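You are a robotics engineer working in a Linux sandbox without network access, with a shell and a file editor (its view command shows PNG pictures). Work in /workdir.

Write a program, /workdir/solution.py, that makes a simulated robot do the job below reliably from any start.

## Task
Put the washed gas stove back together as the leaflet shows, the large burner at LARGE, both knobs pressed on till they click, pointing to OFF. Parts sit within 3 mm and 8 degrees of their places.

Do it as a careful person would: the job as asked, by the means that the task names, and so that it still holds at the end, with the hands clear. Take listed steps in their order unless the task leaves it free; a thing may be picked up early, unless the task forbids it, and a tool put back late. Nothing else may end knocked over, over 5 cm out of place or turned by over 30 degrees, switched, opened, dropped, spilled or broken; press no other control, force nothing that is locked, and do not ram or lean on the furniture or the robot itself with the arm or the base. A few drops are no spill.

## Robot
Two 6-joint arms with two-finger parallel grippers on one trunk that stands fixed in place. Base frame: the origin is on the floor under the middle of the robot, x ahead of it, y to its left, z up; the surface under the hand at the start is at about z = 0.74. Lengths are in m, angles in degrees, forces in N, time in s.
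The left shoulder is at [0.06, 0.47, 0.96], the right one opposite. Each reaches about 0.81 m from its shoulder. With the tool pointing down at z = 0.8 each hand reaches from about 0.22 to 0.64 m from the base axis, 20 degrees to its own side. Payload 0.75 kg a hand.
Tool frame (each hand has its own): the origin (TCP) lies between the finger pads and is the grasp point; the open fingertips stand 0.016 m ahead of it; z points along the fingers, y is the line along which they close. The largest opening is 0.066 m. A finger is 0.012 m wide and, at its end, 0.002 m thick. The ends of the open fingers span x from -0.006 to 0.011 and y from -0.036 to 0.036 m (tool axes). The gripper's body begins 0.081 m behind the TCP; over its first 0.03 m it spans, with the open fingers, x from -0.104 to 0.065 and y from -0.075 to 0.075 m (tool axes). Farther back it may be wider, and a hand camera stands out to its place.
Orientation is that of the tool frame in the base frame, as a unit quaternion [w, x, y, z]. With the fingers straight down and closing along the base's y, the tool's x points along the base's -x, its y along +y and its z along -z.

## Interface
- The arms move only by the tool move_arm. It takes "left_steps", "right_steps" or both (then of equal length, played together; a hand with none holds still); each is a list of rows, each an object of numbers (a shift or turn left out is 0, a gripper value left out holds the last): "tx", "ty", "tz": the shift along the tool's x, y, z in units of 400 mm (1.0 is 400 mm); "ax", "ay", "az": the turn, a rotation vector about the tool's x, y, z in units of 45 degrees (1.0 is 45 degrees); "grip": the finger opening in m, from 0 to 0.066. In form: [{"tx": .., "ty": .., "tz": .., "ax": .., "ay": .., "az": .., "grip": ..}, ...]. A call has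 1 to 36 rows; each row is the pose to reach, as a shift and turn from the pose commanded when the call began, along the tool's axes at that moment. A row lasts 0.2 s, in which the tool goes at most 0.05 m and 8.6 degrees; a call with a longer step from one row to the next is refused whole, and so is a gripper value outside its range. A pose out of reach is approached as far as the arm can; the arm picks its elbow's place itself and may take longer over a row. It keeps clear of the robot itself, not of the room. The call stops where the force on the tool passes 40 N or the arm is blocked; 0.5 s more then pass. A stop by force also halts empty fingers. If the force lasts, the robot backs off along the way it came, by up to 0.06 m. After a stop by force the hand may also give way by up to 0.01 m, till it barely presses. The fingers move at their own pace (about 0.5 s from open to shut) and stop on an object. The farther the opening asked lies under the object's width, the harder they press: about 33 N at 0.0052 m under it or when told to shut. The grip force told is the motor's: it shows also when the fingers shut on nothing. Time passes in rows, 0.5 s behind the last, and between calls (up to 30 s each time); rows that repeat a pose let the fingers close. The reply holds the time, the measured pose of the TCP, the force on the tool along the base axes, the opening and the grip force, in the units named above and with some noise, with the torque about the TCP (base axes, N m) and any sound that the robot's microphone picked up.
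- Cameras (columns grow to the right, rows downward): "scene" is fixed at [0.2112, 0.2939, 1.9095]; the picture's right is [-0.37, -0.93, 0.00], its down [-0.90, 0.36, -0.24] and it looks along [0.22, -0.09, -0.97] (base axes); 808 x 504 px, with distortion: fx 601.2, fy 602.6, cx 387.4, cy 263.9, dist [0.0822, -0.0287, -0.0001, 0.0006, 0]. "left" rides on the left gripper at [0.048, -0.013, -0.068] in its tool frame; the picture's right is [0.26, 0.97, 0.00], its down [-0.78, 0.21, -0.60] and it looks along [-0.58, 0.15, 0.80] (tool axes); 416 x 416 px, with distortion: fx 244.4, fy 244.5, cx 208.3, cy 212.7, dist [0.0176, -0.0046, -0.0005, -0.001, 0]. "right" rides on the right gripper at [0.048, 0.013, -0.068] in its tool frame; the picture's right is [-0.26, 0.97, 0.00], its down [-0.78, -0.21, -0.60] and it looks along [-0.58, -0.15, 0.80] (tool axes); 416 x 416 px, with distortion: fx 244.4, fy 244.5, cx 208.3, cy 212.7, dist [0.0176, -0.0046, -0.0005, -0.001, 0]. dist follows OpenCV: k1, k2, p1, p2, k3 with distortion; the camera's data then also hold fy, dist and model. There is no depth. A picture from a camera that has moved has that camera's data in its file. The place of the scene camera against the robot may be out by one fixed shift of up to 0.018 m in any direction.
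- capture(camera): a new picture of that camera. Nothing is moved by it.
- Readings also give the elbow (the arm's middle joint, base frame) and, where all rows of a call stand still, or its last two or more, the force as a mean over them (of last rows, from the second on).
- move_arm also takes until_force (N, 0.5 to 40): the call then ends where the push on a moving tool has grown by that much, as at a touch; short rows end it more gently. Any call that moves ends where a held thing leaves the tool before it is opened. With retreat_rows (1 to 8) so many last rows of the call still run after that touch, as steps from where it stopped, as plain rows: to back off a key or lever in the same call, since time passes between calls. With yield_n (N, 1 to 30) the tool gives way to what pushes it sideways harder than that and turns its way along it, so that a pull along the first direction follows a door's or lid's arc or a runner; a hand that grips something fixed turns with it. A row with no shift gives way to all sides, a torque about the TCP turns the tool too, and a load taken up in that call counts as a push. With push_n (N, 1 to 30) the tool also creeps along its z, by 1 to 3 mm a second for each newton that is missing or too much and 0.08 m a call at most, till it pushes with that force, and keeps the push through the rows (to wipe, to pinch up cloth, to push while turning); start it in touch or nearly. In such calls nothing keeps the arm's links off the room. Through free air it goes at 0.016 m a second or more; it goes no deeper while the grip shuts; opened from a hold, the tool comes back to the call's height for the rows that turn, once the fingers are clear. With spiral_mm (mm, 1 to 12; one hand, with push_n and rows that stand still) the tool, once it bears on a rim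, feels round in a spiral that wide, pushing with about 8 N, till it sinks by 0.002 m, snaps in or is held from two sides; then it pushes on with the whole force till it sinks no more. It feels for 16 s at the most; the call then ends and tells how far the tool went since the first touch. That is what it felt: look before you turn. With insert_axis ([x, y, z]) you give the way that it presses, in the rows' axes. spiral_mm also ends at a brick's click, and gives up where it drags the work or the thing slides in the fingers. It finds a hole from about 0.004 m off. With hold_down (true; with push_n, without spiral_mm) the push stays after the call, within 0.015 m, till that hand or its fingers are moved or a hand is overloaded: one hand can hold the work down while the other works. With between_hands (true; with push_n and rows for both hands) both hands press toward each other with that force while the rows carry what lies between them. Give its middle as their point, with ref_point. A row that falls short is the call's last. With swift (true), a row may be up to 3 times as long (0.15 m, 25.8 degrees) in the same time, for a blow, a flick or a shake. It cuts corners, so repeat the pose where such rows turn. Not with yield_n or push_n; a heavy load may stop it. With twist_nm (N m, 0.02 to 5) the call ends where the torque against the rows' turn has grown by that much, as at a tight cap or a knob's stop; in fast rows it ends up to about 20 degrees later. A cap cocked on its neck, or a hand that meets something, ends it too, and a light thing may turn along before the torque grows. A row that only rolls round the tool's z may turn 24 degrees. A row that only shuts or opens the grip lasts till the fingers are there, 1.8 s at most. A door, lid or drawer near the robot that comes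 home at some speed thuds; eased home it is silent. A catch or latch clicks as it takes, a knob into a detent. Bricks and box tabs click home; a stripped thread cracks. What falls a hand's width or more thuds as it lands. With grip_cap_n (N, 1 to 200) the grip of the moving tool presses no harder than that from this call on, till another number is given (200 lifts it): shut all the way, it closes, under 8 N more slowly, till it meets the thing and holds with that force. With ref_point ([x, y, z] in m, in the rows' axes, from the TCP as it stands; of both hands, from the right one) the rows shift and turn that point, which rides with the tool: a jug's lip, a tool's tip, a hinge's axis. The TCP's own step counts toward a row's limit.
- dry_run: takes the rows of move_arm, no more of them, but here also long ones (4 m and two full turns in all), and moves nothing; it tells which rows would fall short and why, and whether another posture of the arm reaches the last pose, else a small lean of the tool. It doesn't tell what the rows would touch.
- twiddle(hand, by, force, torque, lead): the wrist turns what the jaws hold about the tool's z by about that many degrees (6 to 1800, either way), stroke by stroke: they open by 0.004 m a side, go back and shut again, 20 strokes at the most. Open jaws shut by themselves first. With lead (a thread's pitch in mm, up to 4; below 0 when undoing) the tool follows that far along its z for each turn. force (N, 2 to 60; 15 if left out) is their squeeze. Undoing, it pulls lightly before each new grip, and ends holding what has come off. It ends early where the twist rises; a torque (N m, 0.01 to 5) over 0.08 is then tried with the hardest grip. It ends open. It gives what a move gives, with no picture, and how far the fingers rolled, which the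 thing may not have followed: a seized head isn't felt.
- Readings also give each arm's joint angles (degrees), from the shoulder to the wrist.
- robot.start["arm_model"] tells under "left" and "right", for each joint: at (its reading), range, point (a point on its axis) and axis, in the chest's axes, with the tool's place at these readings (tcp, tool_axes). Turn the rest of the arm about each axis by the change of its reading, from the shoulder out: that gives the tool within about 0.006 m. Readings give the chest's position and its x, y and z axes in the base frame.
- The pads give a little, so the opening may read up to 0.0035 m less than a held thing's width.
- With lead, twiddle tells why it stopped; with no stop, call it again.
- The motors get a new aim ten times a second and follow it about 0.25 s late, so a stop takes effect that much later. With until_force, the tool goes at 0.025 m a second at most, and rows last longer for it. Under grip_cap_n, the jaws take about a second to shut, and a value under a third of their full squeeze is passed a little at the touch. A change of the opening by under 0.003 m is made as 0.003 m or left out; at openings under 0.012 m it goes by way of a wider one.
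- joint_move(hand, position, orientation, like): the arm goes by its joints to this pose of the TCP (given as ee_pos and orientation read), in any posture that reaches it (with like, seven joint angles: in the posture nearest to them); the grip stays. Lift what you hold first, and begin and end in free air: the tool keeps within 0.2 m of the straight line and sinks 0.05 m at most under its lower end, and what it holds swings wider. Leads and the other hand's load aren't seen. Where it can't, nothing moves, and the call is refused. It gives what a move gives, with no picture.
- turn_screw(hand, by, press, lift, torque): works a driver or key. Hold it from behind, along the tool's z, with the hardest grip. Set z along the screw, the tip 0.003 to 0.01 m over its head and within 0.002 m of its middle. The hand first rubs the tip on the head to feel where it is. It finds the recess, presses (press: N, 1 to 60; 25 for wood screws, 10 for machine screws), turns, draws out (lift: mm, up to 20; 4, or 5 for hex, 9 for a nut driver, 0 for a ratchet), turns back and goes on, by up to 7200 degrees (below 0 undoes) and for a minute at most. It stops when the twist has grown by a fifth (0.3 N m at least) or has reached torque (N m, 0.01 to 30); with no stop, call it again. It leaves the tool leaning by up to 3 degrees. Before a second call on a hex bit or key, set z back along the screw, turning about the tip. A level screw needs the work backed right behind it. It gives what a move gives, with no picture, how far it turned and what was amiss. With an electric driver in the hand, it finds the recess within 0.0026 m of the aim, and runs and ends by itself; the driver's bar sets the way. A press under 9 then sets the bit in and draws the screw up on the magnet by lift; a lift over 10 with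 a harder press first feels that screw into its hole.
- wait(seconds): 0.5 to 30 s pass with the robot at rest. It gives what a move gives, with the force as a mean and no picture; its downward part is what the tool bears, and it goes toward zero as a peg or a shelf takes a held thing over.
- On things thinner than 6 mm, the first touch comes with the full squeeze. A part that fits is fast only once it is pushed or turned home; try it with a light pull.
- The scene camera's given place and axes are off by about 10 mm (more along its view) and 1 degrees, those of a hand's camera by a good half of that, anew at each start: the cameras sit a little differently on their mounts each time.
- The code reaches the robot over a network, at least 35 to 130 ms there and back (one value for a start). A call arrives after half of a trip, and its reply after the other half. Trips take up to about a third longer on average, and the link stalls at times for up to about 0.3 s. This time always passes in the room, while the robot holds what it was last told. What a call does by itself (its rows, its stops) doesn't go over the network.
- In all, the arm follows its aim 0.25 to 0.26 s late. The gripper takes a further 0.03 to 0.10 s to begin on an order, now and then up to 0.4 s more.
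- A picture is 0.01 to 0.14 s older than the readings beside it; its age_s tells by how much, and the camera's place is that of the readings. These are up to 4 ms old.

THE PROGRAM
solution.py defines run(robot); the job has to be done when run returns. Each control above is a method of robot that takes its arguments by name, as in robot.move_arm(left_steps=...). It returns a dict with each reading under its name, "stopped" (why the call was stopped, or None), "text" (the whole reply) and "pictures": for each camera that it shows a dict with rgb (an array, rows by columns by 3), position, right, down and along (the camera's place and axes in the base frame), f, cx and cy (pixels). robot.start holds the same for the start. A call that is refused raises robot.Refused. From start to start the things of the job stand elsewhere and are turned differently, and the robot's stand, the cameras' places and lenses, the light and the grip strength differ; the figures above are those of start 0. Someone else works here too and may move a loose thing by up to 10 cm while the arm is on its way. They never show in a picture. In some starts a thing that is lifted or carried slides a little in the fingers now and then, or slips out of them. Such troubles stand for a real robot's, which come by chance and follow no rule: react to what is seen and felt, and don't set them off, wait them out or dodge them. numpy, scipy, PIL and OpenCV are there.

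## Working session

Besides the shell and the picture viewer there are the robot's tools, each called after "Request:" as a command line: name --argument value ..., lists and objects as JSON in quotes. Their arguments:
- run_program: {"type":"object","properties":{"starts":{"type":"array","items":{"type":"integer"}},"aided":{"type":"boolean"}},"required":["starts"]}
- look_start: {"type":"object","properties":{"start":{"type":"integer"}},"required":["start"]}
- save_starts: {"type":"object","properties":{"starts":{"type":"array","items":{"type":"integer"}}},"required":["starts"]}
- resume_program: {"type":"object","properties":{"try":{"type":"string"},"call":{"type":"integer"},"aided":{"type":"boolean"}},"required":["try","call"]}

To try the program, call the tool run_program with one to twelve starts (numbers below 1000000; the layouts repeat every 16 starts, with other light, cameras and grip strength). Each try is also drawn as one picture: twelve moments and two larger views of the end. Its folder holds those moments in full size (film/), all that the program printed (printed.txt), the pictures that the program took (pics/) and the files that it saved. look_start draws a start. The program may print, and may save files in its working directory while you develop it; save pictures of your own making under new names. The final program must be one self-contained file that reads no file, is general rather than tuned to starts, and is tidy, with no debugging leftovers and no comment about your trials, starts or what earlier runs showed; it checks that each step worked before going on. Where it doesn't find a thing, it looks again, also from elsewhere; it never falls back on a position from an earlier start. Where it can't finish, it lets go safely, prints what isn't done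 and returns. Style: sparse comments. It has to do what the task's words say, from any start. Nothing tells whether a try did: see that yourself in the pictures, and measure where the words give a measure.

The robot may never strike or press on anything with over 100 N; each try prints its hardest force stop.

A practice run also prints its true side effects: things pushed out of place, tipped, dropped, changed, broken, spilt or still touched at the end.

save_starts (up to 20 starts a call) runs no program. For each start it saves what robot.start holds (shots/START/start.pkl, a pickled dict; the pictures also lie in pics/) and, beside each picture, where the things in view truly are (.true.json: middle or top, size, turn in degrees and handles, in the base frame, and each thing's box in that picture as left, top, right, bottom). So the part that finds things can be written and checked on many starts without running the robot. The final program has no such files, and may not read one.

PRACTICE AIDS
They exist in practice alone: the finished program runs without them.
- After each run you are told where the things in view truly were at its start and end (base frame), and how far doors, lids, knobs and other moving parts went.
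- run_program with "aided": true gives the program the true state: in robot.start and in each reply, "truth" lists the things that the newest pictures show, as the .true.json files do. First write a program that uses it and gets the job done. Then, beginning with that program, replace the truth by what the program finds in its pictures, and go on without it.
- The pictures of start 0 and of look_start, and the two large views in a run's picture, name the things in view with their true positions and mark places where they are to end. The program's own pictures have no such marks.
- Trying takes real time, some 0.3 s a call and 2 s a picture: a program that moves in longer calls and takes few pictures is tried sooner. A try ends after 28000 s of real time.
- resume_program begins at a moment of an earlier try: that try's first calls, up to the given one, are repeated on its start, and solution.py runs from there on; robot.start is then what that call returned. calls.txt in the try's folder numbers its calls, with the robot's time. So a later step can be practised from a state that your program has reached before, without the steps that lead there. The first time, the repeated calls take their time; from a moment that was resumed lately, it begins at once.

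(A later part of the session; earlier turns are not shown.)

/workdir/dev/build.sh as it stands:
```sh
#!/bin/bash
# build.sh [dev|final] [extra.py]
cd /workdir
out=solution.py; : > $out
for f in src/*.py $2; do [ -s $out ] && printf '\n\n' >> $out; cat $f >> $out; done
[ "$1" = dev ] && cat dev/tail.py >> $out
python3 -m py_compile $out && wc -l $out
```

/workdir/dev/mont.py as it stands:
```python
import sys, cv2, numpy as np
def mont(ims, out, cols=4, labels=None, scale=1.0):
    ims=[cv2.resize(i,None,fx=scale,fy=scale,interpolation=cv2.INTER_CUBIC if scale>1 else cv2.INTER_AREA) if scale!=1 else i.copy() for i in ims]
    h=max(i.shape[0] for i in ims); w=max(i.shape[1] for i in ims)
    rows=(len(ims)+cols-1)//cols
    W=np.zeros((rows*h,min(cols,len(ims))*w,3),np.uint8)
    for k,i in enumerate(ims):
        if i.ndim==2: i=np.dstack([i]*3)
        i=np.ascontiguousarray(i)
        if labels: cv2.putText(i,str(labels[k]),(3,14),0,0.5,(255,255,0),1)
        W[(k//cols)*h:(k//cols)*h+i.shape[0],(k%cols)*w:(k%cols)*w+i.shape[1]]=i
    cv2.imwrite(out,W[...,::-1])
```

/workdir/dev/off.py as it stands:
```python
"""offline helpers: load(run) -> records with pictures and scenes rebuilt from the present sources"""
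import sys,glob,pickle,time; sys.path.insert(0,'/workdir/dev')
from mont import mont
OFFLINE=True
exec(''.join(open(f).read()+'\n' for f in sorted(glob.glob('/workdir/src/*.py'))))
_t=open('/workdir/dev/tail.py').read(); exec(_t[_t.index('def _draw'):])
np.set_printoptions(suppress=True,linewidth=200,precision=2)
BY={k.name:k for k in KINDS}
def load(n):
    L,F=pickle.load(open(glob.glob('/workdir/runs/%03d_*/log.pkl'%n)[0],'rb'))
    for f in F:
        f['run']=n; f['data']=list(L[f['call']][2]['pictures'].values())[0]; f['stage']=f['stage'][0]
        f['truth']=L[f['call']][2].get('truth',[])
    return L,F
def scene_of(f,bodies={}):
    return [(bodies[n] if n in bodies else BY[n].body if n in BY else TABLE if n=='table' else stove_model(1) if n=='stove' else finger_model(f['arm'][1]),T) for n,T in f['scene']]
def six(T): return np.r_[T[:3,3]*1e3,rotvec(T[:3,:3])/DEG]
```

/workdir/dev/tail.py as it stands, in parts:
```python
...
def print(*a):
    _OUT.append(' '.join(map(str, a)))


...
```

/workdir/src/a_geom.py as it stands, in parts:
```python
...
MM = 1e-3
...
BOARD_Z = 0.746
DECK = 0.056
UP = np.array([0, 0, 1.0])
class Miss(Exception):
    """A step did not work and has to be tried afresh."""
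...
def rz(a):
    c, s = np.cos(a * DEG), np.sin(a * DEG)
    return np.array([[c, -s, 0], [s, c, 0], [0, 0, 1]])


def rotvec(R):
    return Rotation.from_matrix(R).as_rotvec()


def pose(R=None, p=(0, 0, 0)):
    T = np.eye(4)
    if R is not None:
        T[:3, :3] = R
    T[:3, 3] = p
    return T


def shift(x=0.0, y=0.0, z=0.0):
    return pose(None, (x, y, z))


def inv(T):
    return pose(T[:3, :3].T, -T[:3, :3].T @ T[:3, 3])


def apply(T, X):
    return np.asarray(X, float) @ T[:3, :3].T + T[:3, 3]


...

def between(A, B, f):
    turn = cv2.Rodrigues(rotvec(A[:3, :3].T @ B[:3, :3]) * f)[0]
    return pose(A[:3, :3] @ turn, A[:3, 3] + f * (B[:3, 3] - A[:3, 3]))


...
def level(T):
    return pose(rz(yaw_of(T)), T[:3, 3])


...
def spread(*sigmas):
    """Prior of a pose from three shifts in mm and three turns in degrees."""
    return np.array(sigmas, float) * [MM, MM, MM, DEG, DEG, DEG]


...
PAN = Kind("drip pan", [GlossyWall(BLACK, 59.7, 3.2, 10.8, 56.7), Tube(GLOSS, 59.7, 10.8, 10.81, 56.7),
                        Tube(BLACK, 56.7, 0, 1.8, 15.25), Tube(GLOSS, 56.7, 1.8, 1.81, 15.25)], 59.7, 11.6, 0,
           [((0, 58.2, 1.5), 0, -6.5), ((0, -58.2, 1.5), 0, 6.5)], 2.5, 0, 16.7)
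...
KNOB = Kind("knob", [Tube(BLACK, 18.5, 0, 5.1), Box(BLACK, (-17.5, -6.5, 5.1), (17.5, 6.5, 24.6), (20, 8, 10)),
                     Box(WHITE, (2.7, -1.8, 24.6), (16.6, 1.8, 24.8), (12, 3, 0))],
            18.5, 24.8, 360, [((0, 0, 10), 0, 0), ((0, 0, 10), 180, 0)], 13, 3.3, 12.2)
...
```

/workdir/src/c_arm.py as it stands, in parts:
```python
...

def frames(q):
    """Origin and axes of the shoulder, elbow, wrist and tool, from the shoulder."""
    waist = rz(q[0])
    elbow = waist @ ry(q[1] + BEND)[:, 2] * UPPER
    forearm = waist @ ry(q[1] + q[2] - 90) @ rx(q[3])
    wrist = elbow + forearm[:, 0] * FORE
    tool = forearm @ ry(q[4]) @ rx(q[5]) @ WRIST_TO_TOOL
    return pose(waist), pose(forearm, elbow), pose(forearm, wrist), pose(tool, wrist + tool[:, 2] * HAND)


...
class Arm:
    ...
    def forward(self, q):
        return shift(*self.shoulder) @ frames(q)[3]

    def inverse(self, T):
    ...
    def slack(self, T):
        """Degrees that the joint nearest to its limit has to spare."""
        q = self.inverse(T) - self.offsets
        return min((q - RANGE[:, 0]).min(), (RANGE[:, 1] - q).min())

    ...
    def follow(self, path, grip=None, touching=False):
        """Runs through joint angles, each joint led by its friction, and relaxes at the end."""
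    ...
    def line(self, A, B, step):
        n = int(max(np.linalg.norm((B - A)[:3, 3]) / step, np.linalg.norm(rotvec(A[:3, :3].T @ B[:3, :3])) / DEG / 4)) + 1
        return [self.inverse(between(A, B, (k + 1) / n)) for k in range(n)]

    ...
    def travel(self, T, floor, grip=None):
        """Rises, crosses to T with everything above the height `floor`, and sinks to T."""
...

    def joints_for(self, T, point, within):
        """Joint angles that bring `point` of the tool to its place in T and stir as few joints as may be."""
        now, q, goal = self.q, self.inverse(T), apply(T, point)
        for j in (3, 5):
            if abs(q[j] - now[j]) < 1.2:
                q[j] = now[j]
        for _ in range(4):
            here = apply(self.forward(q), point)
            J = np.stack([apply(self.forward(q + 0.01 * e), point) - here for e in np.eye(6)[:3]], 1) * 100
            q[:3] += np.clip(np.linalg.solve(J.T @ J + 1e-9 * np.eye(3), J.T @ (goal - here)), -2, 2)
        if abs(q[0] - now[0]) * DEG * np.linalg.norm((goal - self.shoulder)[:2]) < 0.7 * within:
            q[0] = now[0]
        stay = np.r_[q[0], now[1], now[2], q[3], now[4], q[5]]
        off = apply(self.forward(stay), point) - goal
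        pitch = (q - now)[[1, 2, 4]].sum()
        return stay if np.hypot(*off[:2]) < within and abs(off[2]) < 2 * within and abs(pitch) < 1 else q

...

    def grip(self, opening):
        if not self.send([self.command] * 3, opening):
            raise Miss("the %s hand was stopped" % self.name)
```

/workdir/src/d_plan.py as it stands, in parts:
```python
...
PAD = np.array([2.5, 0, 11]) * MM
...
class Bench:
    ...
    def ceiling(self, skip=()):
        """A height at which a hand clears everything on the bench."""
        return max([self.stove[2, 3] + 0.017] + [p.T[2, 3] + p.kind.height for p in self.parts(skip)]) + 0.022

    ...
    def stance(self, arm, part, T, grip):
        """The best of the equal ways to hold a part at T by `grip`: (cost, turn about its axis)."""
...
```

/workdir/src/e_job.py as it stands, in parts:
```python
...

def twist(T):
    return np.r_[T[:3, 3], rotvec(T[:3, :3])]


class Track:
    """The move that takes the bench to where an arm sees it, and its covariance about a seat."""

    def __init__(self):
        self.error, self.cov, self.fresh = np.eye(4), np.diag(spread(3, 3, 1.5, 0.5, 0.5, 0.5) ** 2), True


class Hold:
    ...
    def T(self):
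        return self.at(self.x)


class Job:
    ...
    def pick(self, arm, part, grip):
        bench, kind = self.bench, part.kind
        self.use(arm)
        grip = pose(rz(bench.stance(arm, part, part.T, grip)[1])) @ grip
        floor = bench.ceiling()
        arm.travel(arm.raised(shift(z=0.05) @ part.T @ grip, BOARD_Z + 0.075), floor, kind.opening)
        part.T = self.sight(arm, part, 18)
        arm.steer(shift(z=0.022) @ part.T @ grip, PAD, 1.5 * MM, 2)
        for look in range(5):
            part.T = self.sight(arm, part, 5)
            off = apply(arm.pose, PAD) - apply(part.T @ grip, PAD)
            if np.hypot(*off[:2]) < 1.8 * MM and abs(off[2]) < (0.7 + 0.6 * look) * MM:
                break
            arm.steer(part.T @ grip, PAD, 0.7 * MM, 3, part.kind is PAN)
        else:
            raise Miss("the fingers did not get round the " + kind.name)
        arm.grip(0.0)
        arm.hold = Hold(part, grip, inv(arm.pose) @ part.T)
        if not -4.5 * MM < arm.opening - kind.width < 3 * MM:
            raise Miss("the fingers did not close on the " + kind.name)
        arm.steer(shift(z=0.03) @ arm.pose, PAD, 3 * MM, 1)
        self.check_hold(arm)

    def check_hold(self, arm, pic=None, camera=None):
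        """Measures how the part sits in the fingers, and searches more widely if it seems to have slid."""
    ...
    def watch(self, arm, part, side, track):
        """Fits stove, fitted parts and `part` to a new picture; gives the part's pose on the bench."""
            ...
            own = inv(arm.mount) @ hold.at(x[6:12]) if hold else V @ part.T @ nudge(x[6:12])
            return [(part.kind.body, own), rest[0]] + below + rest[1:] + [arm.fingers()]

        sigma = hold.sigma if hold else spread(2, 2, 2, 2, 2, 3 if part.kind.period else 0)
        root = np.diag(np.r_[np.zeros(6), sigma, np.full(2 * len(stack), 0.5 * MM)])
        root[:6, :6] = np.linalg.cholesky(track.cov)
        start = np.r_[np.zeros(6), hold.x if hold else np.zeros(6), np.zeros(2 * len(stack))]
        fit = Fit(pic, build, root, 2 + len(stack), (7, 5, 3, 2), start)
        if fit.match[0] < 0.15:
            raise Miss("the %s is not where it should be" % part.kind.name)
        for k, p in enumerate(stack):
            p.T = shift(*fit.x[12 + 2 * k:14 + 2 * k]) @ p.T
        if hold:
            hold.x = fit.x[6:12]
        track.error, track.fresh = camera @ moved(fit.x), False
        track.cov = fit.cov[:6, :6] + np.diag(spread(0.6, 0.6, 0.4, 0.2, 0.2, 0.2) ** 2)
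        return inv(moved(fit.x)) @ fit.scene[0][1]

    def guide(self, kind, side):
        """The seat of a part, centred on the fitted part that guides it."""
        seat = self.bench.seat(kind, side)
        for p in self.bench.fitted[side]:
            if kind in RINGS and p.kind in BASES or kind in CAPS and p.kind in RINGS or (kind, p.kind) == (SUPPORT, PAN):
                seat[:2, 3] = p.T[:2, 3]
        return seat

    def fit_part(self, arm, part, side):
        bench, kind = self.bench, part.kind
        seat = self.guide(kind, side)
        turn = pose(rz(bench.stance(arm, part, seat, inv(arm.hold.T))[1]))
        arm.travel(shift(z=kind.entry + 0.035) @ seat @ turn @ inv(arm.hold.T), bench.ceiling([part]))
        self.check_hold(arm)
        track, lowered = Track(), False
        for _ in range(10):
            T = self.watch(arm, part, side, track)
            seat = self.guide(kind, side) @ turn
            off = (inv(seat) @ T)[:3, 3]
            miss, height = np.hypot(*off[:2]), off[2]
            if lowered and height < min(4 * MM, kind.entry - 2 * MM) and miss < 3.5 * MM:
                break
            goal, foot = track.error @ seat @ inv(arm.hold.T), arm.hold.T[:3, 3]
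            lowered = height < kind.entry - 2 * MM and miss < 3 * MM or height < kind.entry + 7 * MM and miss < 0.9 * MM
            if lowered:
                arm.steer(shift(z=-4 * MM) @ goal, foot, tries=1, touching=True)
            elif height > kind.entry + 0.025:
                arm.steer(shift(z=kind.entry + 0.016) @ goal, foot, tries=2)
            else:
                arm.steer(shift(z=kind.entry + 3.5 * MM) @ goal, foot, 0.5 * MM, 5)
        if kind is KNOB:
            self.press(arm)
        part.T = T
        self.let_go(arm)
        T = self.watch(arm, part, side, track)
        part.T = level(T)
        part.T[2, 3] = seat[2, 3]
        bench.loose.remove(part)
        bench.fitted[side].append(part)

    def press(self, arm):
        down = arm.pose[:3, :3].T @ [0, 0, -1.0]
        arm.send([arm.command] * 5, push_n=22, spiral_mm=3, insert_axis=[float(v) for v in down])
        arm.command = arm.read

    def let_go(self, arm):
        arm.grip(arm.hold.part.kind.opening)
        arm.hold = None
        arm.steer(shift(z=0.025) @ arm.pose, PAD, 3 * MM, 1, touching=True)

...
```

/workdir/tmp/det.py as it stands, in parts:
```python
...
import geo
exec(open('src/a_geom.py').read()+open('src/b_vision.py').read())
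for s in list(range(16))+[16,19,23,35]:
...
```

View /workdir/tmp/a.png

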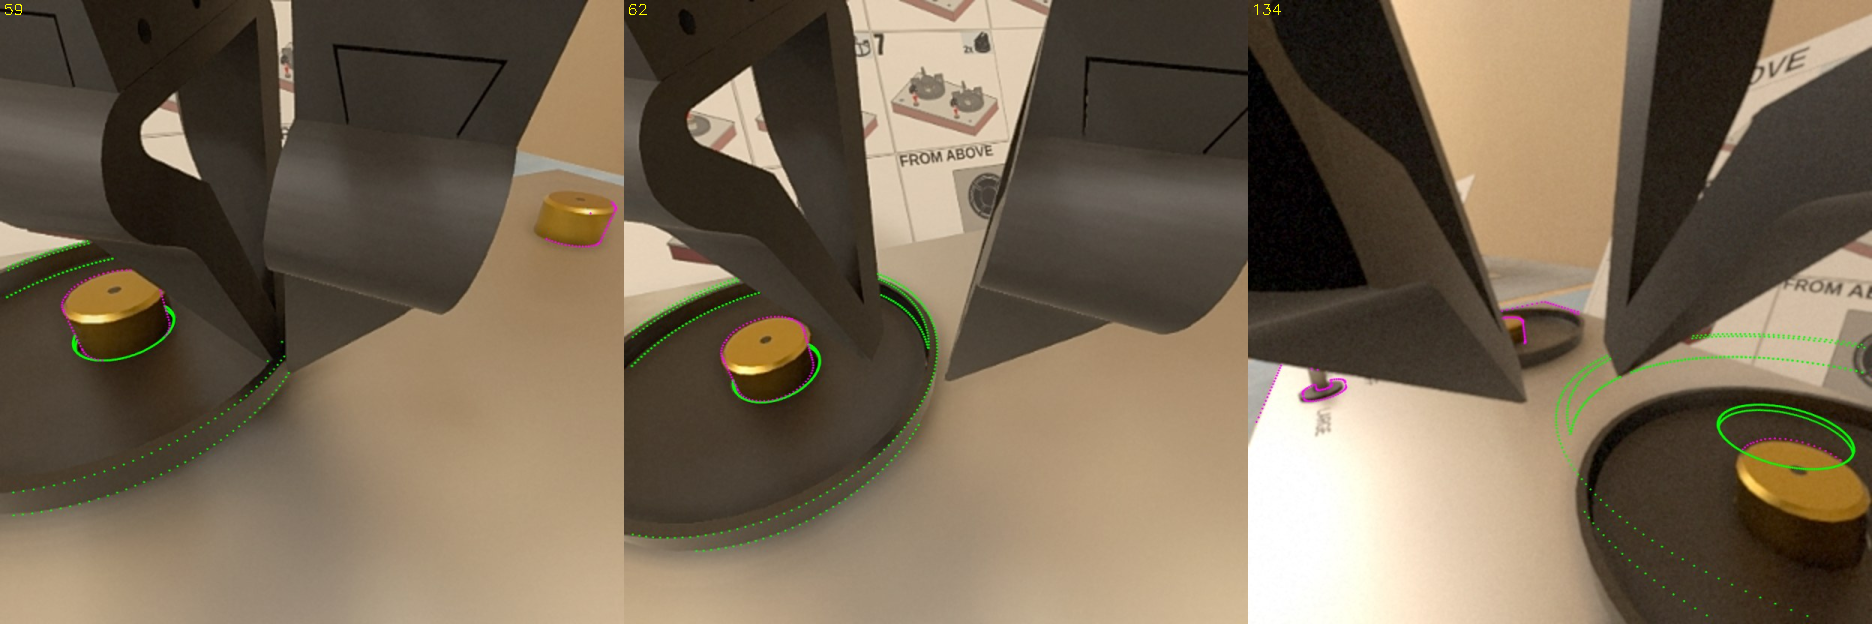

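```bash
cd /workdir; cat > tmp/t4.py <<'E'
exec(open('dev/off.py').read())
L,F=load(14)
for i in (0,134):
  for t in L[i][2]['truth']: print({k:v for k,v in t.items() if k!='box'})
L,F=load(9)
E
python3 tmp/t4.py 2>&1 | cut -c1-250 | head -24
```

```text
{'name': 'table-top gas stove', 'centre': [0.565, 0.134, 0.782], 'size': [0.404, 0.245, 0.072], 'yaw': -90.0, 'tilt': 0, 'foot_top_z': [0.746, 0.818]}
{'name': 'drip pan', 'centre': [0.389, 0.474, 0.752], 'size': [0.119, 0.119, 0.012], 'yaw': -126.0, 'tilt': 0, 'foot_top_z': [0.746, 0.758]}
{'name': 'large burner base', 'centre': [0.39, 0.227, 0.761], 'size': [0.056, 0.056, 0.03], 'yaw': 99.0, 'tilt': 0, 'foot_top_z': [0.746, 0.775]}
{'name': 'large flame ring', 'centre': [0.309, 0.211, 0.752], 'size': [0.054, 0.054, 0.013], 'yaw': -91.0, 'tilt': 0, 'foot_top_z': [0.746, 0.759]}
{'name': 'large burner cap', 'centre': [0.326, 0.339, 0.754], 'size': [0.058, 0.058, 0.016], 'yaw': -90.0, 'tilt': 0, 'foot_top_z': [0.746, 0.761]}
{'name': 'pan support', 'centre': [0.597, 0.493, 0.776], 'size': [0.138, 0.138, 0.061], 'yaw': 139.0, 'tilt': 0, 'foot_top_z': [0.746, 0.807]}
{'name': 'drip pan', 'centre': [0.388, -0.213, 0.752], 'size': [0.119, 0.119, 0.012], 'yaw': 126.0, 'tilt': 0, 'foot_top_z': [0.746, 0.758]}
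{'name': 'small burner base', 'centre': [0.394, -0.001, 0.761], 'size': [0.042, 0.042, 0.03], 'yaw': -30.0, 'tilt': 0, 'foot_top_z': [0.746, 0.775]}
{'name': 'small flame ring', 'centre': [0.386, 0.1, 0.752], 'size': [0.04, 0.04, 0.013], 'yaw': 93.0, 'tilt': 0, 'foot_top_z': [0.746, 0.759]}
{'name': 'small burner cap', 'centre': [0.287, 0.118, 0.754], 'size': [0.044, 0.044, 0.016], 'yaw': 134.0, 'tilt': 0, 'foot_top_z': [0.746, 0.761]}
{'name': 'pan support', 'centre': [0.619, -0.233, 0.776], 'size': [0.138, 0.138, 0.061], 'yaw': 117.0, 'tilt': 0, 'foot_top_z': [0.746, 0.807]}
{'name': 'stove knob', 'centre': [0.297, 0.272, 0.758], 'size': [0.037, 0.037, 0.025], 'yaw': -88.0, 'tilt': 0, 'foot_top_z': [0.746, 0.771]}
{'name': 'stove knob', 'centre': [0.312, -0.027, 0.758], 'size': [0.037, 0.037, 0.025], 'yaw': -126.0, 'tilt': 0, 'foot_top_z': [0.746, 0.771]}
{'name': 'table-top gas stove', 'centre': [0.565, 0.134, 0.782], 'size': [0.404, 0.245, 0.072], 'yaw': -90.0, 'tilt': 0, 'foot_top_z': [0.746, 0.818]}
{'name': 'drip pan', 'centre': [0.587, 0.234, 0.807], 'size': [0.119, 0.119, 0.012], 'yaw': 111.0, 'tilt': 0, 'foot_top_z': [0.801, 0.813]}
{'name': 'large burner base', 'centre': [0.39, 0.227, 0.761], 'size': [0.056, 0.056, 0.03], 'yaw': 99.0, 'tilt': 0, 'foot_top_z': [0.746, 0.775]}
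{'name': 'large flame ring', 'centre': [0.309, 0.211, 0.752], 'size': [0.054, 0.054, 0.013], 'yaw': -91.0, 'tilt': 0, 'foot_top_z': [0.746, 0.759]}
{'name': 'large burner cap', 'centre': [0.326, 0.339, 0.754], 'size': [0.058, 0.058, 0.016], 'yaw': -90.0, 'tilt': 0, 'foot_top_z': [0.746, 0.761]}
{'name': 'pan support', 'centre': [0.597, 0.493, 0.776], 'size': [0.138, 0.138, 0.061], 'yaw': 139.0, 'tilt': 0, 'foot_top_z': [0.746, 0.807]}
{'name': 'drip pan', 'centre': [0.588, 0.034, 0.807], 'size': [0.119, 0.119, 0.012], 'yaw': -134.0, 'tilt': 0, 'foot_top_z': [0.801, 0.813]}
{'name': 'small burner base', 'centre': [0.394, -0.001, 0.761], 'size': [0.042, 0.042, 0.03], 'yaw': -30.0, 'tilt': 0, 'foot_top_z': [0.746, 0.775]}
{'name': 'small flame ring', 'centre': [0.386, 0.1, 0.752], 'size': [0.04, 0.04, 0.013], 'yaw': 93.0, 'tilt': 0, 'foot_top_z': [0.746, 0.759]}
{'name': 'small burner cap', 'centre': [0.287, 0.118, 0.754], 'size': [0.044, 0.044, 0.016], 'yaw': 134.0, 'tilt': 0, 'foot_top_z': [0.746, 0.761]}
{'name': 'pan support', 'centre': [0.619, -0.233, 0.776], 'size': [0.138, 0.138, 0.061], 'yaw': 117.0, 'tilt': 0, 'foot_top_z': [0.746, 0.807]}
```

```bash
cd /workdir; python3 - <<'E'
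s=open('src/a_geom.py').read()
s=s.replace("DECK = 0.056","DECK = 0.0553")
s=s.replace('''def between(A, B, f):''','''def twist(T):
    return np.r_[T[:3, 3], rotvec(T[:3, :3])]


def between(A, B, f):''')
open('src/a_geom.py','w').write(s)

s=open('src/c_arm.py').read()
i=s.index('    def joints_for'); j=s.index('    def grip(')
s=s[:i]+'''    def joints_for(self, T, point):
        """Joint angles that bring `point` of the tool to its place in T; tiny turns of sticky joints are left out."""
        now, q, goal = self.q, self.inverse(T), apply(T, point)
        free = np.abs(q - now) >= STICKY
        q = np.where(free, q, now)

        def misfit(q):
            here = self.forward(q)
            return np.r_[apply(here, point) - goal, rotvec(here[:3, :3] @ T[:3, :3].T)] / spread(0.2, 0.2, 1, 0.7, 0.7, 0.7)

        for _ in range(2):
            r = misfit(q)
            J = np.stack([misfit(q + 0.01 * e) - r for e in np.eye(6)[free]], 1) * 100
            q[free] -= np.linalg.solve(J.T @ J + 0.1 * np.eye(free.sum()), J.T @ r)
        return q

    def steer(self, T, point, within=1.2 * MM, tries=2, touching=False):
        """Goes a short way, and again until the readings put `point` within reach of its place."""
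        if self.slack(T) < -8:
            raise Miss("the %s arm cannot reach there" % self.name)
        for attempt in range(tries):
            off = apply(self.pose, point) - apply(T, point)
            if attempt and np.hypot(*off[:2]) < within and abs(off[2]) < 1.5 * within:
                return
            start, q = self.q, self.joints_for(T, point)
            path = self.line(self.pose, self.forward(q), 0.006)
            for k, row in enumerate(path):
                row[[0, 3, 5]] = (start + (q - start) * (k + 1) / len(path))[[0, 3, 5]]
            self.follow(path, touching=touching)

'''+s[j:]
s=s.replace('''

def frames(q):''','''STICKY = np.array([0.2, 0.35, 0, 0, 0, 0.7])


def frames(q):''',1)
open('src/c_arm.py','w').write(s)

s=open('src/e_job.py').read()
s=s.replace('''def twist(T):
    return np.r_[T[:3, 3], rotvec(T[:3, :3])]


''','')
i=s.index('    def fit_part'); j=s.index('    def press')
s=s[:i]+'''    def fit_part(self, arm, part, side):
        bench, kind, hold, track = self.bench, part.kind, arm.hold, Track()
        turn = pose(rz(bench.stance(arm, part, self.guide(kind, side), inv(hold.T))[1]))

        def go(height, aside=(0, 0), **options):
            seat = track.error @ self.guide(kind, side) @ turn @ shift(*aside, height)
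            arm.steer(seat @ inv(hold.T), hold.T[:3, 3], **options)

        def offset():
            part.T = self.watch(arm, part, side, track)
            return inv(self.guide(kind, side) @ turn) @ part.T

        arm.travel(shift(z=kind.entry + 0.035) @ self.guide(kind, side) @ turn @ inv(hold.T), bench.ceiling([part]))
        self.check_hold(arm)
        offset()
        go(kind.entry + 0.016, tries=1)
        offset()
        for aside in np.array(FEEL) * MM:
            for _ in range(3):
                go(kind.entry + 4 * MM, aside)
                off = offset()[:3, 3]
                if np.linalg.norm(off[:2] - aside) < 1.5 * MM:
                    break
            go(-4 * MM, aside, tries=1, touching=True)
            off = offset()[:3, 3]
            if 3 * MM < off[2] < kind.entry - 3 * MM:
                go(-8 * MM, tries=1, touching=True)
                off = offset()[:3, 3]
            if off[2] < (kind.entry - 3 * MM if kind is KNOB else 3 * MM):
                break
            arm.steer(shift(z=max(kind.entry - off[2], 0) + 5 * MM) @ arm.pose, PAD, tries=1, touching=True)
            self.check_hold(arm)
        else:
            raise Miss("the %s does not go onto its seat" % kind.name)
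        if kind is KNOB:
            self.press(arm)
            offset()
        self.let_go(arm)
        offset()
        part.T = level(part.T)
        part.T[2, 3] = bench.seat(kind, side)[2, 3]
        bench.loose.remove(part)
        bench.fitted[side].append(part)

'''+s[j:]
s=s.replace('''

class Track:''','''# Where a part is tried in turn when it rests on the rim of its seat, in mm.
FEEL = ((0, 0), (0, 0), (1.5, 0), (-1.5, 0), (0, 1.5), (0, -1.5), (3, 0), (-3, 0))


class Track:''',1)
s=s.replace("arm.steer(part.T @ grip, PAD, 0.7 * MM, 3, part.kind is PAN)","arm.steer(part.T @ grip, PAD, 1 * MM, 3, part.kind is PAN)")
s=s.replace("abs(off[2]) < (0.7 + 0.6 * look) * MM","abs(off[2]) < (1 + 0.6 * look) * MM")
s=s.replace("        if fit.match[0] < 0.15:\n","        if fit.match[0] < 0.1:\n")
open('src/e_job.py','w').write(s)
E
dev/build.sh dev
```

```text
1343 solution.py
```

Request:
run_program --starts '[8]' --aided true

```text
start 8: the program ran to its end; ended at 1153 s after 598 calls; force stops 0; side effects: stove knob small is still touched; picture: runs/015_start8/film.png
truly, at the start (base frame, m): table-top gas stove middle [0.565, 0.134, 0.782], turned -90.0 degrees; drip pan middle [0.389, 0.474, 0.752], turned -126.0 degrees; large burner base middle [0.39, 0.227, 0.761], turned 99.0 degrees; large flame ring middle [0.309, 0.211, 0.752], turned -91.0 degrees; large burner cap middle [0.326, 0.339, 0.754], turned -90.0 degrees; pan support middle [0.597, 0.493, 0.776], turned 139.0 degrees; drip pan middle [0.388, -0.213, 0.752], turned 126.0 degrees; small burner base middle [0.394, -0.001, 0.761], turned -30.0 degrees; small flame ring middle [0.386, 0.1, 0.752], turned 93.0 degrees; small burner cap middle [0.287, 0.118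, 0.754], turned 134.0 degrees; pan support middle [0.619, -0.233, 0.776], turned 117.0 degrees; stove knob middle [0.297, 0.272, 0.758], turned -88.0 degrees; stove knob middle [0.312, -0.027, 0.758], turned -126.0 degrees
truly, at the end (base frame, m): table-top gas stove middle [0.566, 0.134, 0.782], turned -90.0 degrees; drip pan middle [0.587, 0.234, 0.807], turned 110.0 degrees; large burner base middle [0.588, 0.234, 0.819], turned 69.0 degrees; large flame ring middle [0.587, 0.234, 0.834], turned -171.0 degrees; large burner cap middle [0.587, 0.234, 0.842], turned 20.0 degrees; pan support middle [0.586, 0.234, 0.831], turned 90.0 degrees; drip pan middle [0.588, 0.034, 0.807], turned -134.0 degrees; small burner base middle [0.588, 0.035, 0.819], turned -59.0 degrees; small flame ring middle [0.587, 0.035, 0.834], turned 40.0 degrees; small burner cap middle [0.587, 0.035, 0.842], turned -125.0 degrees; pan support middle [0.59, 0.035, 0.831], turned -180.0 degrees; stove knob middle [0.472, 0.234, 0.818], turned -90.0 degrees; stove knob middle [0.475, 0.035, 0.833], turned -89.0 degrees; blue work board middle [0.59, 0.134, 0.743], turned -90.0 degrees; leaflet middle [0.814, 0.134, 0.879], turned -90.0 degrees
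truly, parts that move: brown carton right bottom flap turns from 90 (shut) to 0 (open) degrees: -0 at the start, -0 to -0 on the way, -0 at the end
the fingers did not get round the large burner cap
the fingers did not get round the large burner cap
the fingers did not get round the large burner cap
the fingers did not get round the small burner cap
the fingers did not get round the small burner cap
the fingers did not get round the knob
the fingers did not get round the knob
the fingers did not get round the knob
the knob does not go onto its seat
cpu 181 s, pictures 239
```

```bash
cd /workdir; tail -n +17 runs/015_start8/trace.txt | sed -e 's/  */ /g' -e 's/ F \[[^]]*\]//' | cut -c1-150 | head -130
```

```text
 35 PICK drip pan left tilt 19 t=46
 37 sight [0.8 0.6 1.8] z 1.5 pad [55.2 -8.1 82.2] m 0.53/655
 39 sight [0.2 0.2 0.2] z 1.8 pad [56.8 -9.5 30.3] m 0.60/470
 42 sight [ 0.3 0. -0.2] z 1.6 pad [57. -8.4 9. ] m 0.65/404
 45 hold [ 0.7 -0.5 -0.6 -0.4 -0.7 -4. ] lean 0.5 w 2.0 m 0.60
 47 hold [ 0.8 -0.5 -0.8 -0.6 -0.6 -4. ] lean 0.5 w 2.0 m 0.52
 48 watch [-2.5 -2.5 48.7] lean 0.5 err [0.6 1.4 0.5] [0.1 0.1 0. ] m 0.53/344 0.83/59 [ 0.8 -0.5 -0.8 -0.6 -0.6 -4. ]
 50 watch [-1. -0.5 32.2] lean 0.6 err [0.8 1.5 0.5] [ 0. 0. -0.] m 0.52/344 0.88/61 [ 0.7 -0.6 -0.5 -0.8 -0.7 -4. ]
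 52 watch [-0. 0.4 18.6] lean 0.6 err [1.2 1. 0.5] [ 0.1 -0. -0.1] m 0.50/342 0.88/73 [ 0.9 -0.4 -1.5 -0.5 -1. -4.1]
 54 watch [0.1 0.3 1. ] lean 0.2 err [0.9 1.1 1.4] [ 0.3 -0.1 0. ] m 0.13/255 0.63/72 [ 0.8 -0.2 0.4 -0.6 -0.9 -3.6]
 57 CHECK [ 0.3 -1.1 -0.2] lean 1.8 err [1.7 1.3 1.6] [ 0.3 -0.2 -0.1] m 0.20/403 0.39/76 
 57 PICK drip pan right tilt 40 t=92
 60 sight [-2.4 -5.9 1.4] z 0.9 pad [32.5 54.9 84.9] m 0.54/484
 62 sight [-0.1 0.9 0.5] z 1.4 pad [28.7 48.7 31.4] m 0.54/543
 64 sight [0.1 0.2 0. ] z 1.4 pad [29.3 49. 9.9] m 0.61/405
 67 hold [-0. 0.2 -0.6 -0.9 0.6 -0.1] lean 1.4 w 3.0 m 0.68
 70 hold [-0. 0.4 -0.5 -1. 0.7 -0.2] lean 0.0 w 3.0 m 0.68
 71 watch [-2.4 2.9 52.2] lean 0.1 err [ 1.8 -0.3 -0.6] [ 0. -0. -0.4] m 0.67/373 0.57/114 [-0. 0.3 -0.6 -1.1 0.7 -0.1]
 73 watch [ 0.3 1.4 32.6] lean 0.1 err [ 1.7 -0.2 -0.5] [ 0.1 0. -0.4] m 0.67/371 0.47/57 [-0. 0.3 -0.6 -1.1 0.7 -0.1]
 75 watch [ 1.9 0.8 19. ] lean 0.3 err [ 0.5 -0.2 0.8] [-0.2 -0.2 -0.3] m 0.60/372 0.71/67 [-0. 0.3 -0.6 -1.2 0.6 -0.2]
 78 watch [ 1.1 1.3 21.2] lean 0.9 err [ 0.4 -0.5 0.8] [-0.3 -0.2 -0.2] m 0.59/373 0.74/64 [-0. 0.4 -0.4 -1.1 0.9 -0.1]
 81 watch [ 0.2 0.2 15.5] lean 0.3 err [ 0.1 -0.3 1.3] [-0.3 -0.3 -0.3] m 0.56/347 0.51/67 [ 0. 0.2 -0.9 -1.7 0.3 0. ]
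 83 watch [ 0.6 -0. 0.5] lean 0.4 err [0.5 0.4 0.8] [-0.1 -0.6 -0. ] m 0.27/208 0.62/68 [-0.1 0.3 -0.4 -2. 0.6 -0.4]
 86 CHECK [ 0.8 0.7 -0.6] lean 0.5 err [1.1 0.6 1.6] [-0.2 -0.7 0. ] m 0.25/437 0.43/84 
 86 PICK large burner base left tilt 18 t=147
 90 sight [ 1.3 -1.5 2.4] z 2.5 pad [-1. 2.3 79.3] m 0.77/180
 92 sight [ 0.2 -0.5 -0.4] z 2.0 pad [ 0.3 -0.2 43.6] m 0.78/194
 95 sight [ 0.9 -0.2 -0.3] z 1.8 pad [-0.2 -0.5 21.4] m 0.67/199
 98 hold [-0.1 -0. -0.3 0.2 -0.6 0. ] lean 1.1 w 54.8 m 0.71
100 hold [-0.9 -0.2 0.5 0. -1.9 0. ] lean 1.1 w 54.8 m 0.86
101 watch [-0.5 -3.2 46.4] lean 1.6 err [-1.6 1.3 3.9] [-0.8 0.7 -0.2] m 0.87/133 0.41/65 0.37/501 [-0.9 -0.3 0.5 -0.1 -2.1 0. ]
103 watch [-2.4 0.7 30.2] lean 0.4 err [-1.7 1.3 4.2] [-0.5 1. -0.2] m 0.81/142 0.29/37 0.37/458 [-0.9 -0.3 0.5 -0.2 -1.7 0. ]
105 watch [-0.2 -0.4 19.3] lean 0.6 err [-1.8 1.1 4. ] [-0.3 1.2 -0.2] m 0.86/146 0.16/23 0.37/452 [-0.9 -0.3 0.3 -0. -1. 0. ]
107 watch [ 1.7 -0.2 -1.1] lean 0.3 err [-1.6 1. 3.6] [-0. 1.7 -0.2] m 0.93/175 0.00/5 0.41/473 [-0.7 -0.2 0. 0.2 -0.6 0. ]
110 CHECK [ 2. -0.2 -1.6] lean 2.1 err [-2. 1. 3.9] [ 0.3 1.8 -0.2] m 0.94/192 0.08/10 0.39/631 
110 PICK small burner base left tilt 30 t=241
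112 sight [-0.3 -2.3 3.6] z 3.7 pad [ 0.7 2.6 80. ] m 0.68/172
114 sight [ 0.3 -0.3 -0.5] z 3.2 pad [-0.9 -0.2 44.3] m 0.58/178
118 sight [ 0.7 -0.3 -0.3] z 2.8 pad [-0.4 -0.5 22. ] m 0.48/180
121 hold [-1. -0. 0. 0.1 -0.8 0. ] lean 0.4 w 40.6 m 0.64
123 hold [-1.1 -0. -0.2 0.3 -0.2 0. ] lean 1.5 w 40.6 m 0.95
124 watch [-1.4 1.8 42.9] lean 1.2 err [-0.4 1.5 3.5] [ 1.6 -0.2 0. ] m 0.95/135 0.44/68 0.30/549 [-1.1 -0. -0.2 0.3 -0.2 0. ]
126 watch [-0.6 -1.5 30.3] lean 0.5 err [-0.5 2.1 4. ] [ 1.6 0.3 -0. ] m 0.90/140 0.45/62 0.30/564 [-1.1 -0. -0.2 0.3 -0.3 0. ]
129 watch [-0.7 -1. 20.7] lean 0.6 err [-0.4 2.3 3.9] [1.5 0.4 0. ] m 0.83/131 0.54/44 0.29/536 [-1.2 -0.1 -0. 0.3 -0.6 0. ]
131 watch [ 0.7 -1.6 -0.5] lean 0.7 err [-0.4 2.4 3.6] [ 1.2 0.5 -0. ] m 0.87/136 0.79/15 0.37/453 [-1.2 -0.1 -0.1 0.3 -0.9 0. ]
134 CHECK [ 0.4 -1.7 -0.9] lean 2.0 err [-0.1 2.4 3.6] [1.4 0.5 0.1] m 0.85/135 0.88/21 0.33/608 
134 PICK large flame ring left tilt 18 t=281
137 sight [-0.5 -2.2 5.3] z 5.3 pad [ 1.2 4.7 76.9] m 0.75/168
139 sight [ 0.5 -0.3 -2.2] z 3.1 pad [-0.9 2.6 33.7] m 0.78/176
143 sight [ 0. -0.2 -0.4] z 2.7 pad [ 0.6 1. 10.7] m 0.71/178
146 hold [-1. -0.2 -0.8 1.3 -1.7 0. ] lean 1.9 w 53.1 m 0.72
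149 hold [-1.4 -0.3 -0.4 0.3 0.2 0. ] lean 2.3 w 53.1 m 0.62
150 watch [-2. -1. 36.5] lean 1.6 err [-0.9 1.4 4.2] [-1. 0.9 -0.5] m 0.63/176 0.35/16 0.42/459 0.80/77 [-1.4 -0.3 -0.4 0.4 0.3 0. ]
152 watch [-0.3 0.3 20.5] lean 0.7 err [-0.7 0.9 4.3] [-0.9 1.3 -0.7] m 0.69/176 0.60/13 0.37/446 0.62/90 [-1.2 -0.3 -0.5 0.3 0.1 0. ]
154 watch [-0.5 0.4 9.1] lean 1.1 err [-0.6 0.9 4.8] [-1. 1.5 -0.7] m 0.70/177 0.59/12 0.36/406 0.59/88 [-1. -0.2 -0.9 0.5 -1.1 0. ]
156 watch [-1.3 -0. -0.4] lean 1.0 err [-0.4 0.8 4.2] [-0.9 1.7 -0.8] m 0.75/159 0.64/8 0.36/409 0.40/146 [-1.3 -0.2 -0.4 0.3 0.1 0. ]
159 CHECK [-2.3 0.1 1.3] lean 0.5 err [-0.6 1. 4.4] [-0.7 1.9 -0.9] m 0.74/157 0.65/15 0.43/547 0.48/135 
159 PICK small flame ring left tilt 30 t=326
161 sight [ 0.2 -2.4 4. ] z 4.0 pad [ 1.7 2. 80.2] m 0.81/143
163 sight [-0.2 -0.3 -0.2] z 3.8 pad [ 0.4 -0. 33.8] m 0.83/137
165 sight [ 0.5 0.1 -0.6] z 3.2 pad [-0.8 -0.3 12. ] m 0.74/121
168 hold [ 0.4 -0.2 -0.7 0.4 -2.5 0. ] lean 2.1 w 38.6 m 0.80
170 hold [-0.2 -0.2 -0.8 0.2 -1.2 0. ] lean 1.6 w 38.3 m 0.60
171 watch [-1.9 -2.6 35.4] lean 1.2 err [-0.4 2.5 1.6] [ 0.1 0.4 -0.1] m 0.60/116 0.88/22 0.51/459 0.93/152 [ 0.1 -0.1 -0.9 0.2 -1.2 0. ]
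173 watch [-3.3 1.5 14.7] lean 1.6 err [0.1 2.7 1.8] [ 0.1 0.4 -0.2] m 0.74/115 0.86/19 0.51/452 0.72/81 [-0.3 -0.2 -0.3 -0.1 -0.3 0. ]
176 watch [-0.6 -0. 9.7] lean 0.1 err [0.1 2.8 2. ] [ 0.1 0.4 -0.3] m 0.69/113 0.86/19 0.51/458 0.67/83 [-0.3 -0.2 -0.3 -0.1 -0.3 0. ]
178 watch [-1.1 0.2 3.3] lean 5.1 err [0.5 2.7 2.1] [ 0.1 0.5 -0.3] m 0.77/101 0.86/19 0.51/442 0.65/89 [-0.1 -0.2 -0.4 0.3 5.2 0. ]
180 hold [-0. -0.2 -0.5 0.4 5.2 0. ] lean 5.8 w 38.3 m 0.79
183 watch [-0.1 -0.6 11.4] lean 0.3 err [0.5 2.8 2.1] [ 0.1 0.5 -0.4] m 0.78/92 0.86/19 0.51/469 0.67/86 [ 0.3 -0.2 -0.7 0.3 5.1 0. ]
185 watch [-0.2 -0.2 3.2] lean 4.7 err [0.9 2.8 1.9] [ 0.1 0.5 -0.5] m 0.77/90 0.84/19 0.51/463 0.59/82 [ 0. -0.2 -0.6 1.2 10.2 0. ]
187 hold [ 0.4 -0.2 -0.6 1.3 11.4 0. ] lean 6.3 w 38.3 m 0.73
190 watch [ 0.6 -1.8 11.6] lean 0.9 err [0.7 2.8 2.1] [ 0.1 0.5 -0.5] m 0.78/91 0.82/21 0.48/447 0.60/89 [ 0.6 -0.1 -0.8 1.4 11.2 0. ]
192 watch [ 2.7 -3.3 5.2] lean 3.0 err [0.8 2.9 2. ] [ 0.1 0.5 -0.5] m 0.75/88 0.83/21 0.47/421 0.48/88 [ 1. 0. -1. 1.8 14.8 0. ]
194 hold [ 1.1 -0. -1. 1.9 14.8 0. ] lean 3.4 w 38.3 m 0.68
196 watch [-1.5 1.6 9.9] lean 0.4 err [0.8 2.9 2.3] [ 0.1 0.5 -0.5] m 0.78/88 0.85/22 0.48/453 0.49/88 [ 1.1 -0.1 -1. 1.8 14.9 0. ]
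198 watch [ 0.5 -0.5 4.1] lean 1.3 err [1. 3.1 2.1] [ 0.1 0.5 -0.5] m 0.71/89 0.78/22 0.48/451 0.38/85 [ 1.2 -0. -1.2 1.8 14.3 0. ]
200 hold [ 1.3 -0. -1.1 1.6 14.7 0. ] lean 0.8 w 38.3 m 0.69
203 watch [-0.3 0. 12. ] lean 0.2 err [0.8 3.2 2. ] [ 0.1 0.6 -0.5] m 0.78/88 0.88/24 0.47/441 0.52/96 [ 1. -0.1 -0.9 1.8 14.9 0. ]
205 watch [0.7 1. 9.7] lean 0.9 err [0.8 3.2 2.1] [ 0.1 0.5 -0.4] m 0.78/87 0.87/23 0.48/448 0.50/90 [ 1.1 -0.1 -1. 1.8 14.9 0. ]
207 watch [-0.1 0.7 1. ] lean 1.0 err [0.9 3.4 2.1] [ 0.1 0.5 -0.3] m 0.66/92 0.87/20 0.48/459 0.40/82 [-0. 0. -0.4 1.3 14.4 0. ]
210 CHECK [-1.1 0.8 1.5] lean 0.1 err [1. 3.8 2. ] [ 0.1 0.6 -0.2] m 0.79/117 0.88/31 0.48/392 0.57/119 
210 PICK large burner cap left tilt 18 t=397
213 sight [-1.7 -0.8 -1.9] z -1.9 pad [ 0.2 1.4 83.7] m 0.67/129
215 sight [1.1 0.8 0.9] z -1.0 pad [-2.3 1. 33.5] m 0.69/140
217 sight [0.1 0.2 0.2] z -0.8 pad [-2.3 0.5 12.7] m 0.64/131
220 sight [ 0.1 -0.1 -0.3] z -1.0 pad [-2.5 1.2 12.6] m 0.62/128
222 sight [-0.1 -0.2 -0.1] z -1.1 pad [-1.7 1.4 12.3] m 0.64/130
224 sight [ 0.2 -0. 0.2] z -0.9 pad [-2.5 1.2 12.3] m 0.65/129
the fingers did not get round the large burner cap
229 survey [('large burner cap', 324, 340), ('small burner cap', 285, 119), ('pan support', 615, -229), ('pan support', 595, 494), ('knob', 311, -24),
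229 PICK large burner cap left tilt 18 t=434
232 sight [-1.6 -0.6 -1.7] z -1.7 pad [-0.3 1.7 83.1] m 0.67/129
234 sight [0.9 0.5 0.6] z -1.1 pad [-2.6 -0.2 33.5] m 0.68/139
236 sight [0.2 0.1 0. ] z -1.1 pad [-2.5 0.7 12.5] m 0.65/129
239 sight [-0. -0.1 -0. ] z -1.1 pad [-2.8 0.9 12.5] m 0.64/130
242 sight [-0.3 0.2 -0.2] z -1.3 pad [-2.2 1.5 12.2] m 0.64/130
244 sight [ 0.2 -0.2 0.3] z -0.9 pad [-2. 1.6 11.4] m 0.63/128
the fingers did not get round the large burner cap
250 survey [('large burner cap', 324, 340), ('small burner cap', 285, 119), ('pan support', 615, -229), ('pan support', 595, 494), ('knob', 312, -24),
250 PICK large burner cap left tilt 18 t=481
253 sight [-1.7 -0.8 -2. ] z -2.0 pad [-1.1 2.2 83.6] m 0.67/129
255 sight [1.1 0.6 1.3] z -0.7 pad [-3.4 1.1 32.3] m 0.68/139
257 sight [ 0.1 0.2 -0.4] z -1.0 pad [-2.4 0.5 12.4] m 0.64/130
259 sight [ 0.3 -0.2 -0. ] z -1.1 pad [-2.2 1. 11.5] m 0.64/130
261 sight [-0. -0. -0.1] z -1.2 pad [-2.5 1. 11.7] m 0.65/128
263 sight [-0.1 0. 0. ] z -1.2 pad [-2. 1. 11.7] m 0.63/130
the fingers did not get round the large burner cap
267 survey [('large burner cap', 324, 340), ('small burner cap', 285, 119), ('pan support', 615, -229), ('pan support', 595, 494), ('knob', 311, -24),
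267 PICK large burner cap left tilt 18 t=523
270 sight [-1.8 -0.5 -1.7] z -1.7 pad [-1.2 1.8 82.6] m 0.68/130
272 sight [1.2 0.4 0.7] z -1.0 pad [-3.6 -0.1 33.1] m 0.68/140
274 sight [ 0.3 0. -0.1] z -1.1 pad [-2. 0.5 12.6] m 0.62/131
276 sight [-0.2 -0.2 0.1] z -1.0 pad [-1.5 0.9 12.1] m 0.63/129
279 hold [-0.3 -0. -0.1 -0.9 -1.1 0. ] lean 1.5 w 56.8 m 0.87
282 hold [-0.4 -0. 0. -0.9 -0.8 0. ] lean 1.0 w 56.8 m 0.72
283 watch [-2.3 -1.3 37.1] lean 2.2 err [-0.8 0.8 5.8] [-1.7 -0. -0.7] m 0.74/109 0.59/14 0.36/402 0.89/88 0.69/89 [-0.5 -0.1 0. -0.9 -0.8 0. ]
285 watch [-0.5 1.3 23.6] lean 0.6 err [-0.8 0.7 6.3] [-2.1 -0.1 -0.7] m 0.71/111 0.57/11 0.36/397 0.92/76 0.72/68 [-0.5 -0.1 0. -1. -0.9 0. ]
287 watch [-0.9 0.7 13.1] lean 0.5 err [-0.6 0.8 6.6] [-2.4 -0. -0.7] m 0.58/110 0.58/9 0.35/381 0.83/72 0.73/56 [-0.6 -0.1 0.1 -0.9 -0.9 0. ]
289 watch [ 2.3 -0.6 -1.6] lean 1.1 err [-0.9 0.9 5.9] [-3. -0.2 -0.3] m 0.64/95 0.44/6 0.34/382 0.59/47 0.71/54 [-0.3 -0.1 0. -0.9 -0.5 0. ]
292 CHECK [ 2.1 -0.2 -2.5] lean 3.3 err [-1.1 1.2 5.8] [-3.2 -0.3 -0.1] m 0.59/123 0.73/8 0.40/465 0.67/36 0.81/48 
292 PICK small burner cap left tilt 30 t=574
294 sight [-2.4 -2.4 0.8] z 0.6 pad [ 0.5 3.1 82.9] m 0.62/105
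296 sight [ 0.4 -0.1 0.1] z 0.7 pad [-2.4 1. 36.1] m 0.66/107
298 sight [0.3 0.3 0.4] z 1.1 pad [-1.9 1.7 13.1] m 0.63/103
301 sight [-0.2 -0.2 -0.2] z 0.9 pad [-1.7 1.5 13.4] m 0.61/103
305 sight [ 0.1 -0.1 -0.2] z 0.7 pad [-2.5 2. 13.3] m 0.63/102
307 sight [0. 0.3 0.1] z 0.8 pad [-1.7 0.9 13.2] m 0.64/102
the fingers did not get round the small burner cap
313 survey [('small burner cap', 285, 119), ('pan support', 615, -229), ('pan support', 595, 494), ('knob', 311, -24), ('knob', 297, 274)]
313 PICK small burner cap left tilt 30 t=613
```

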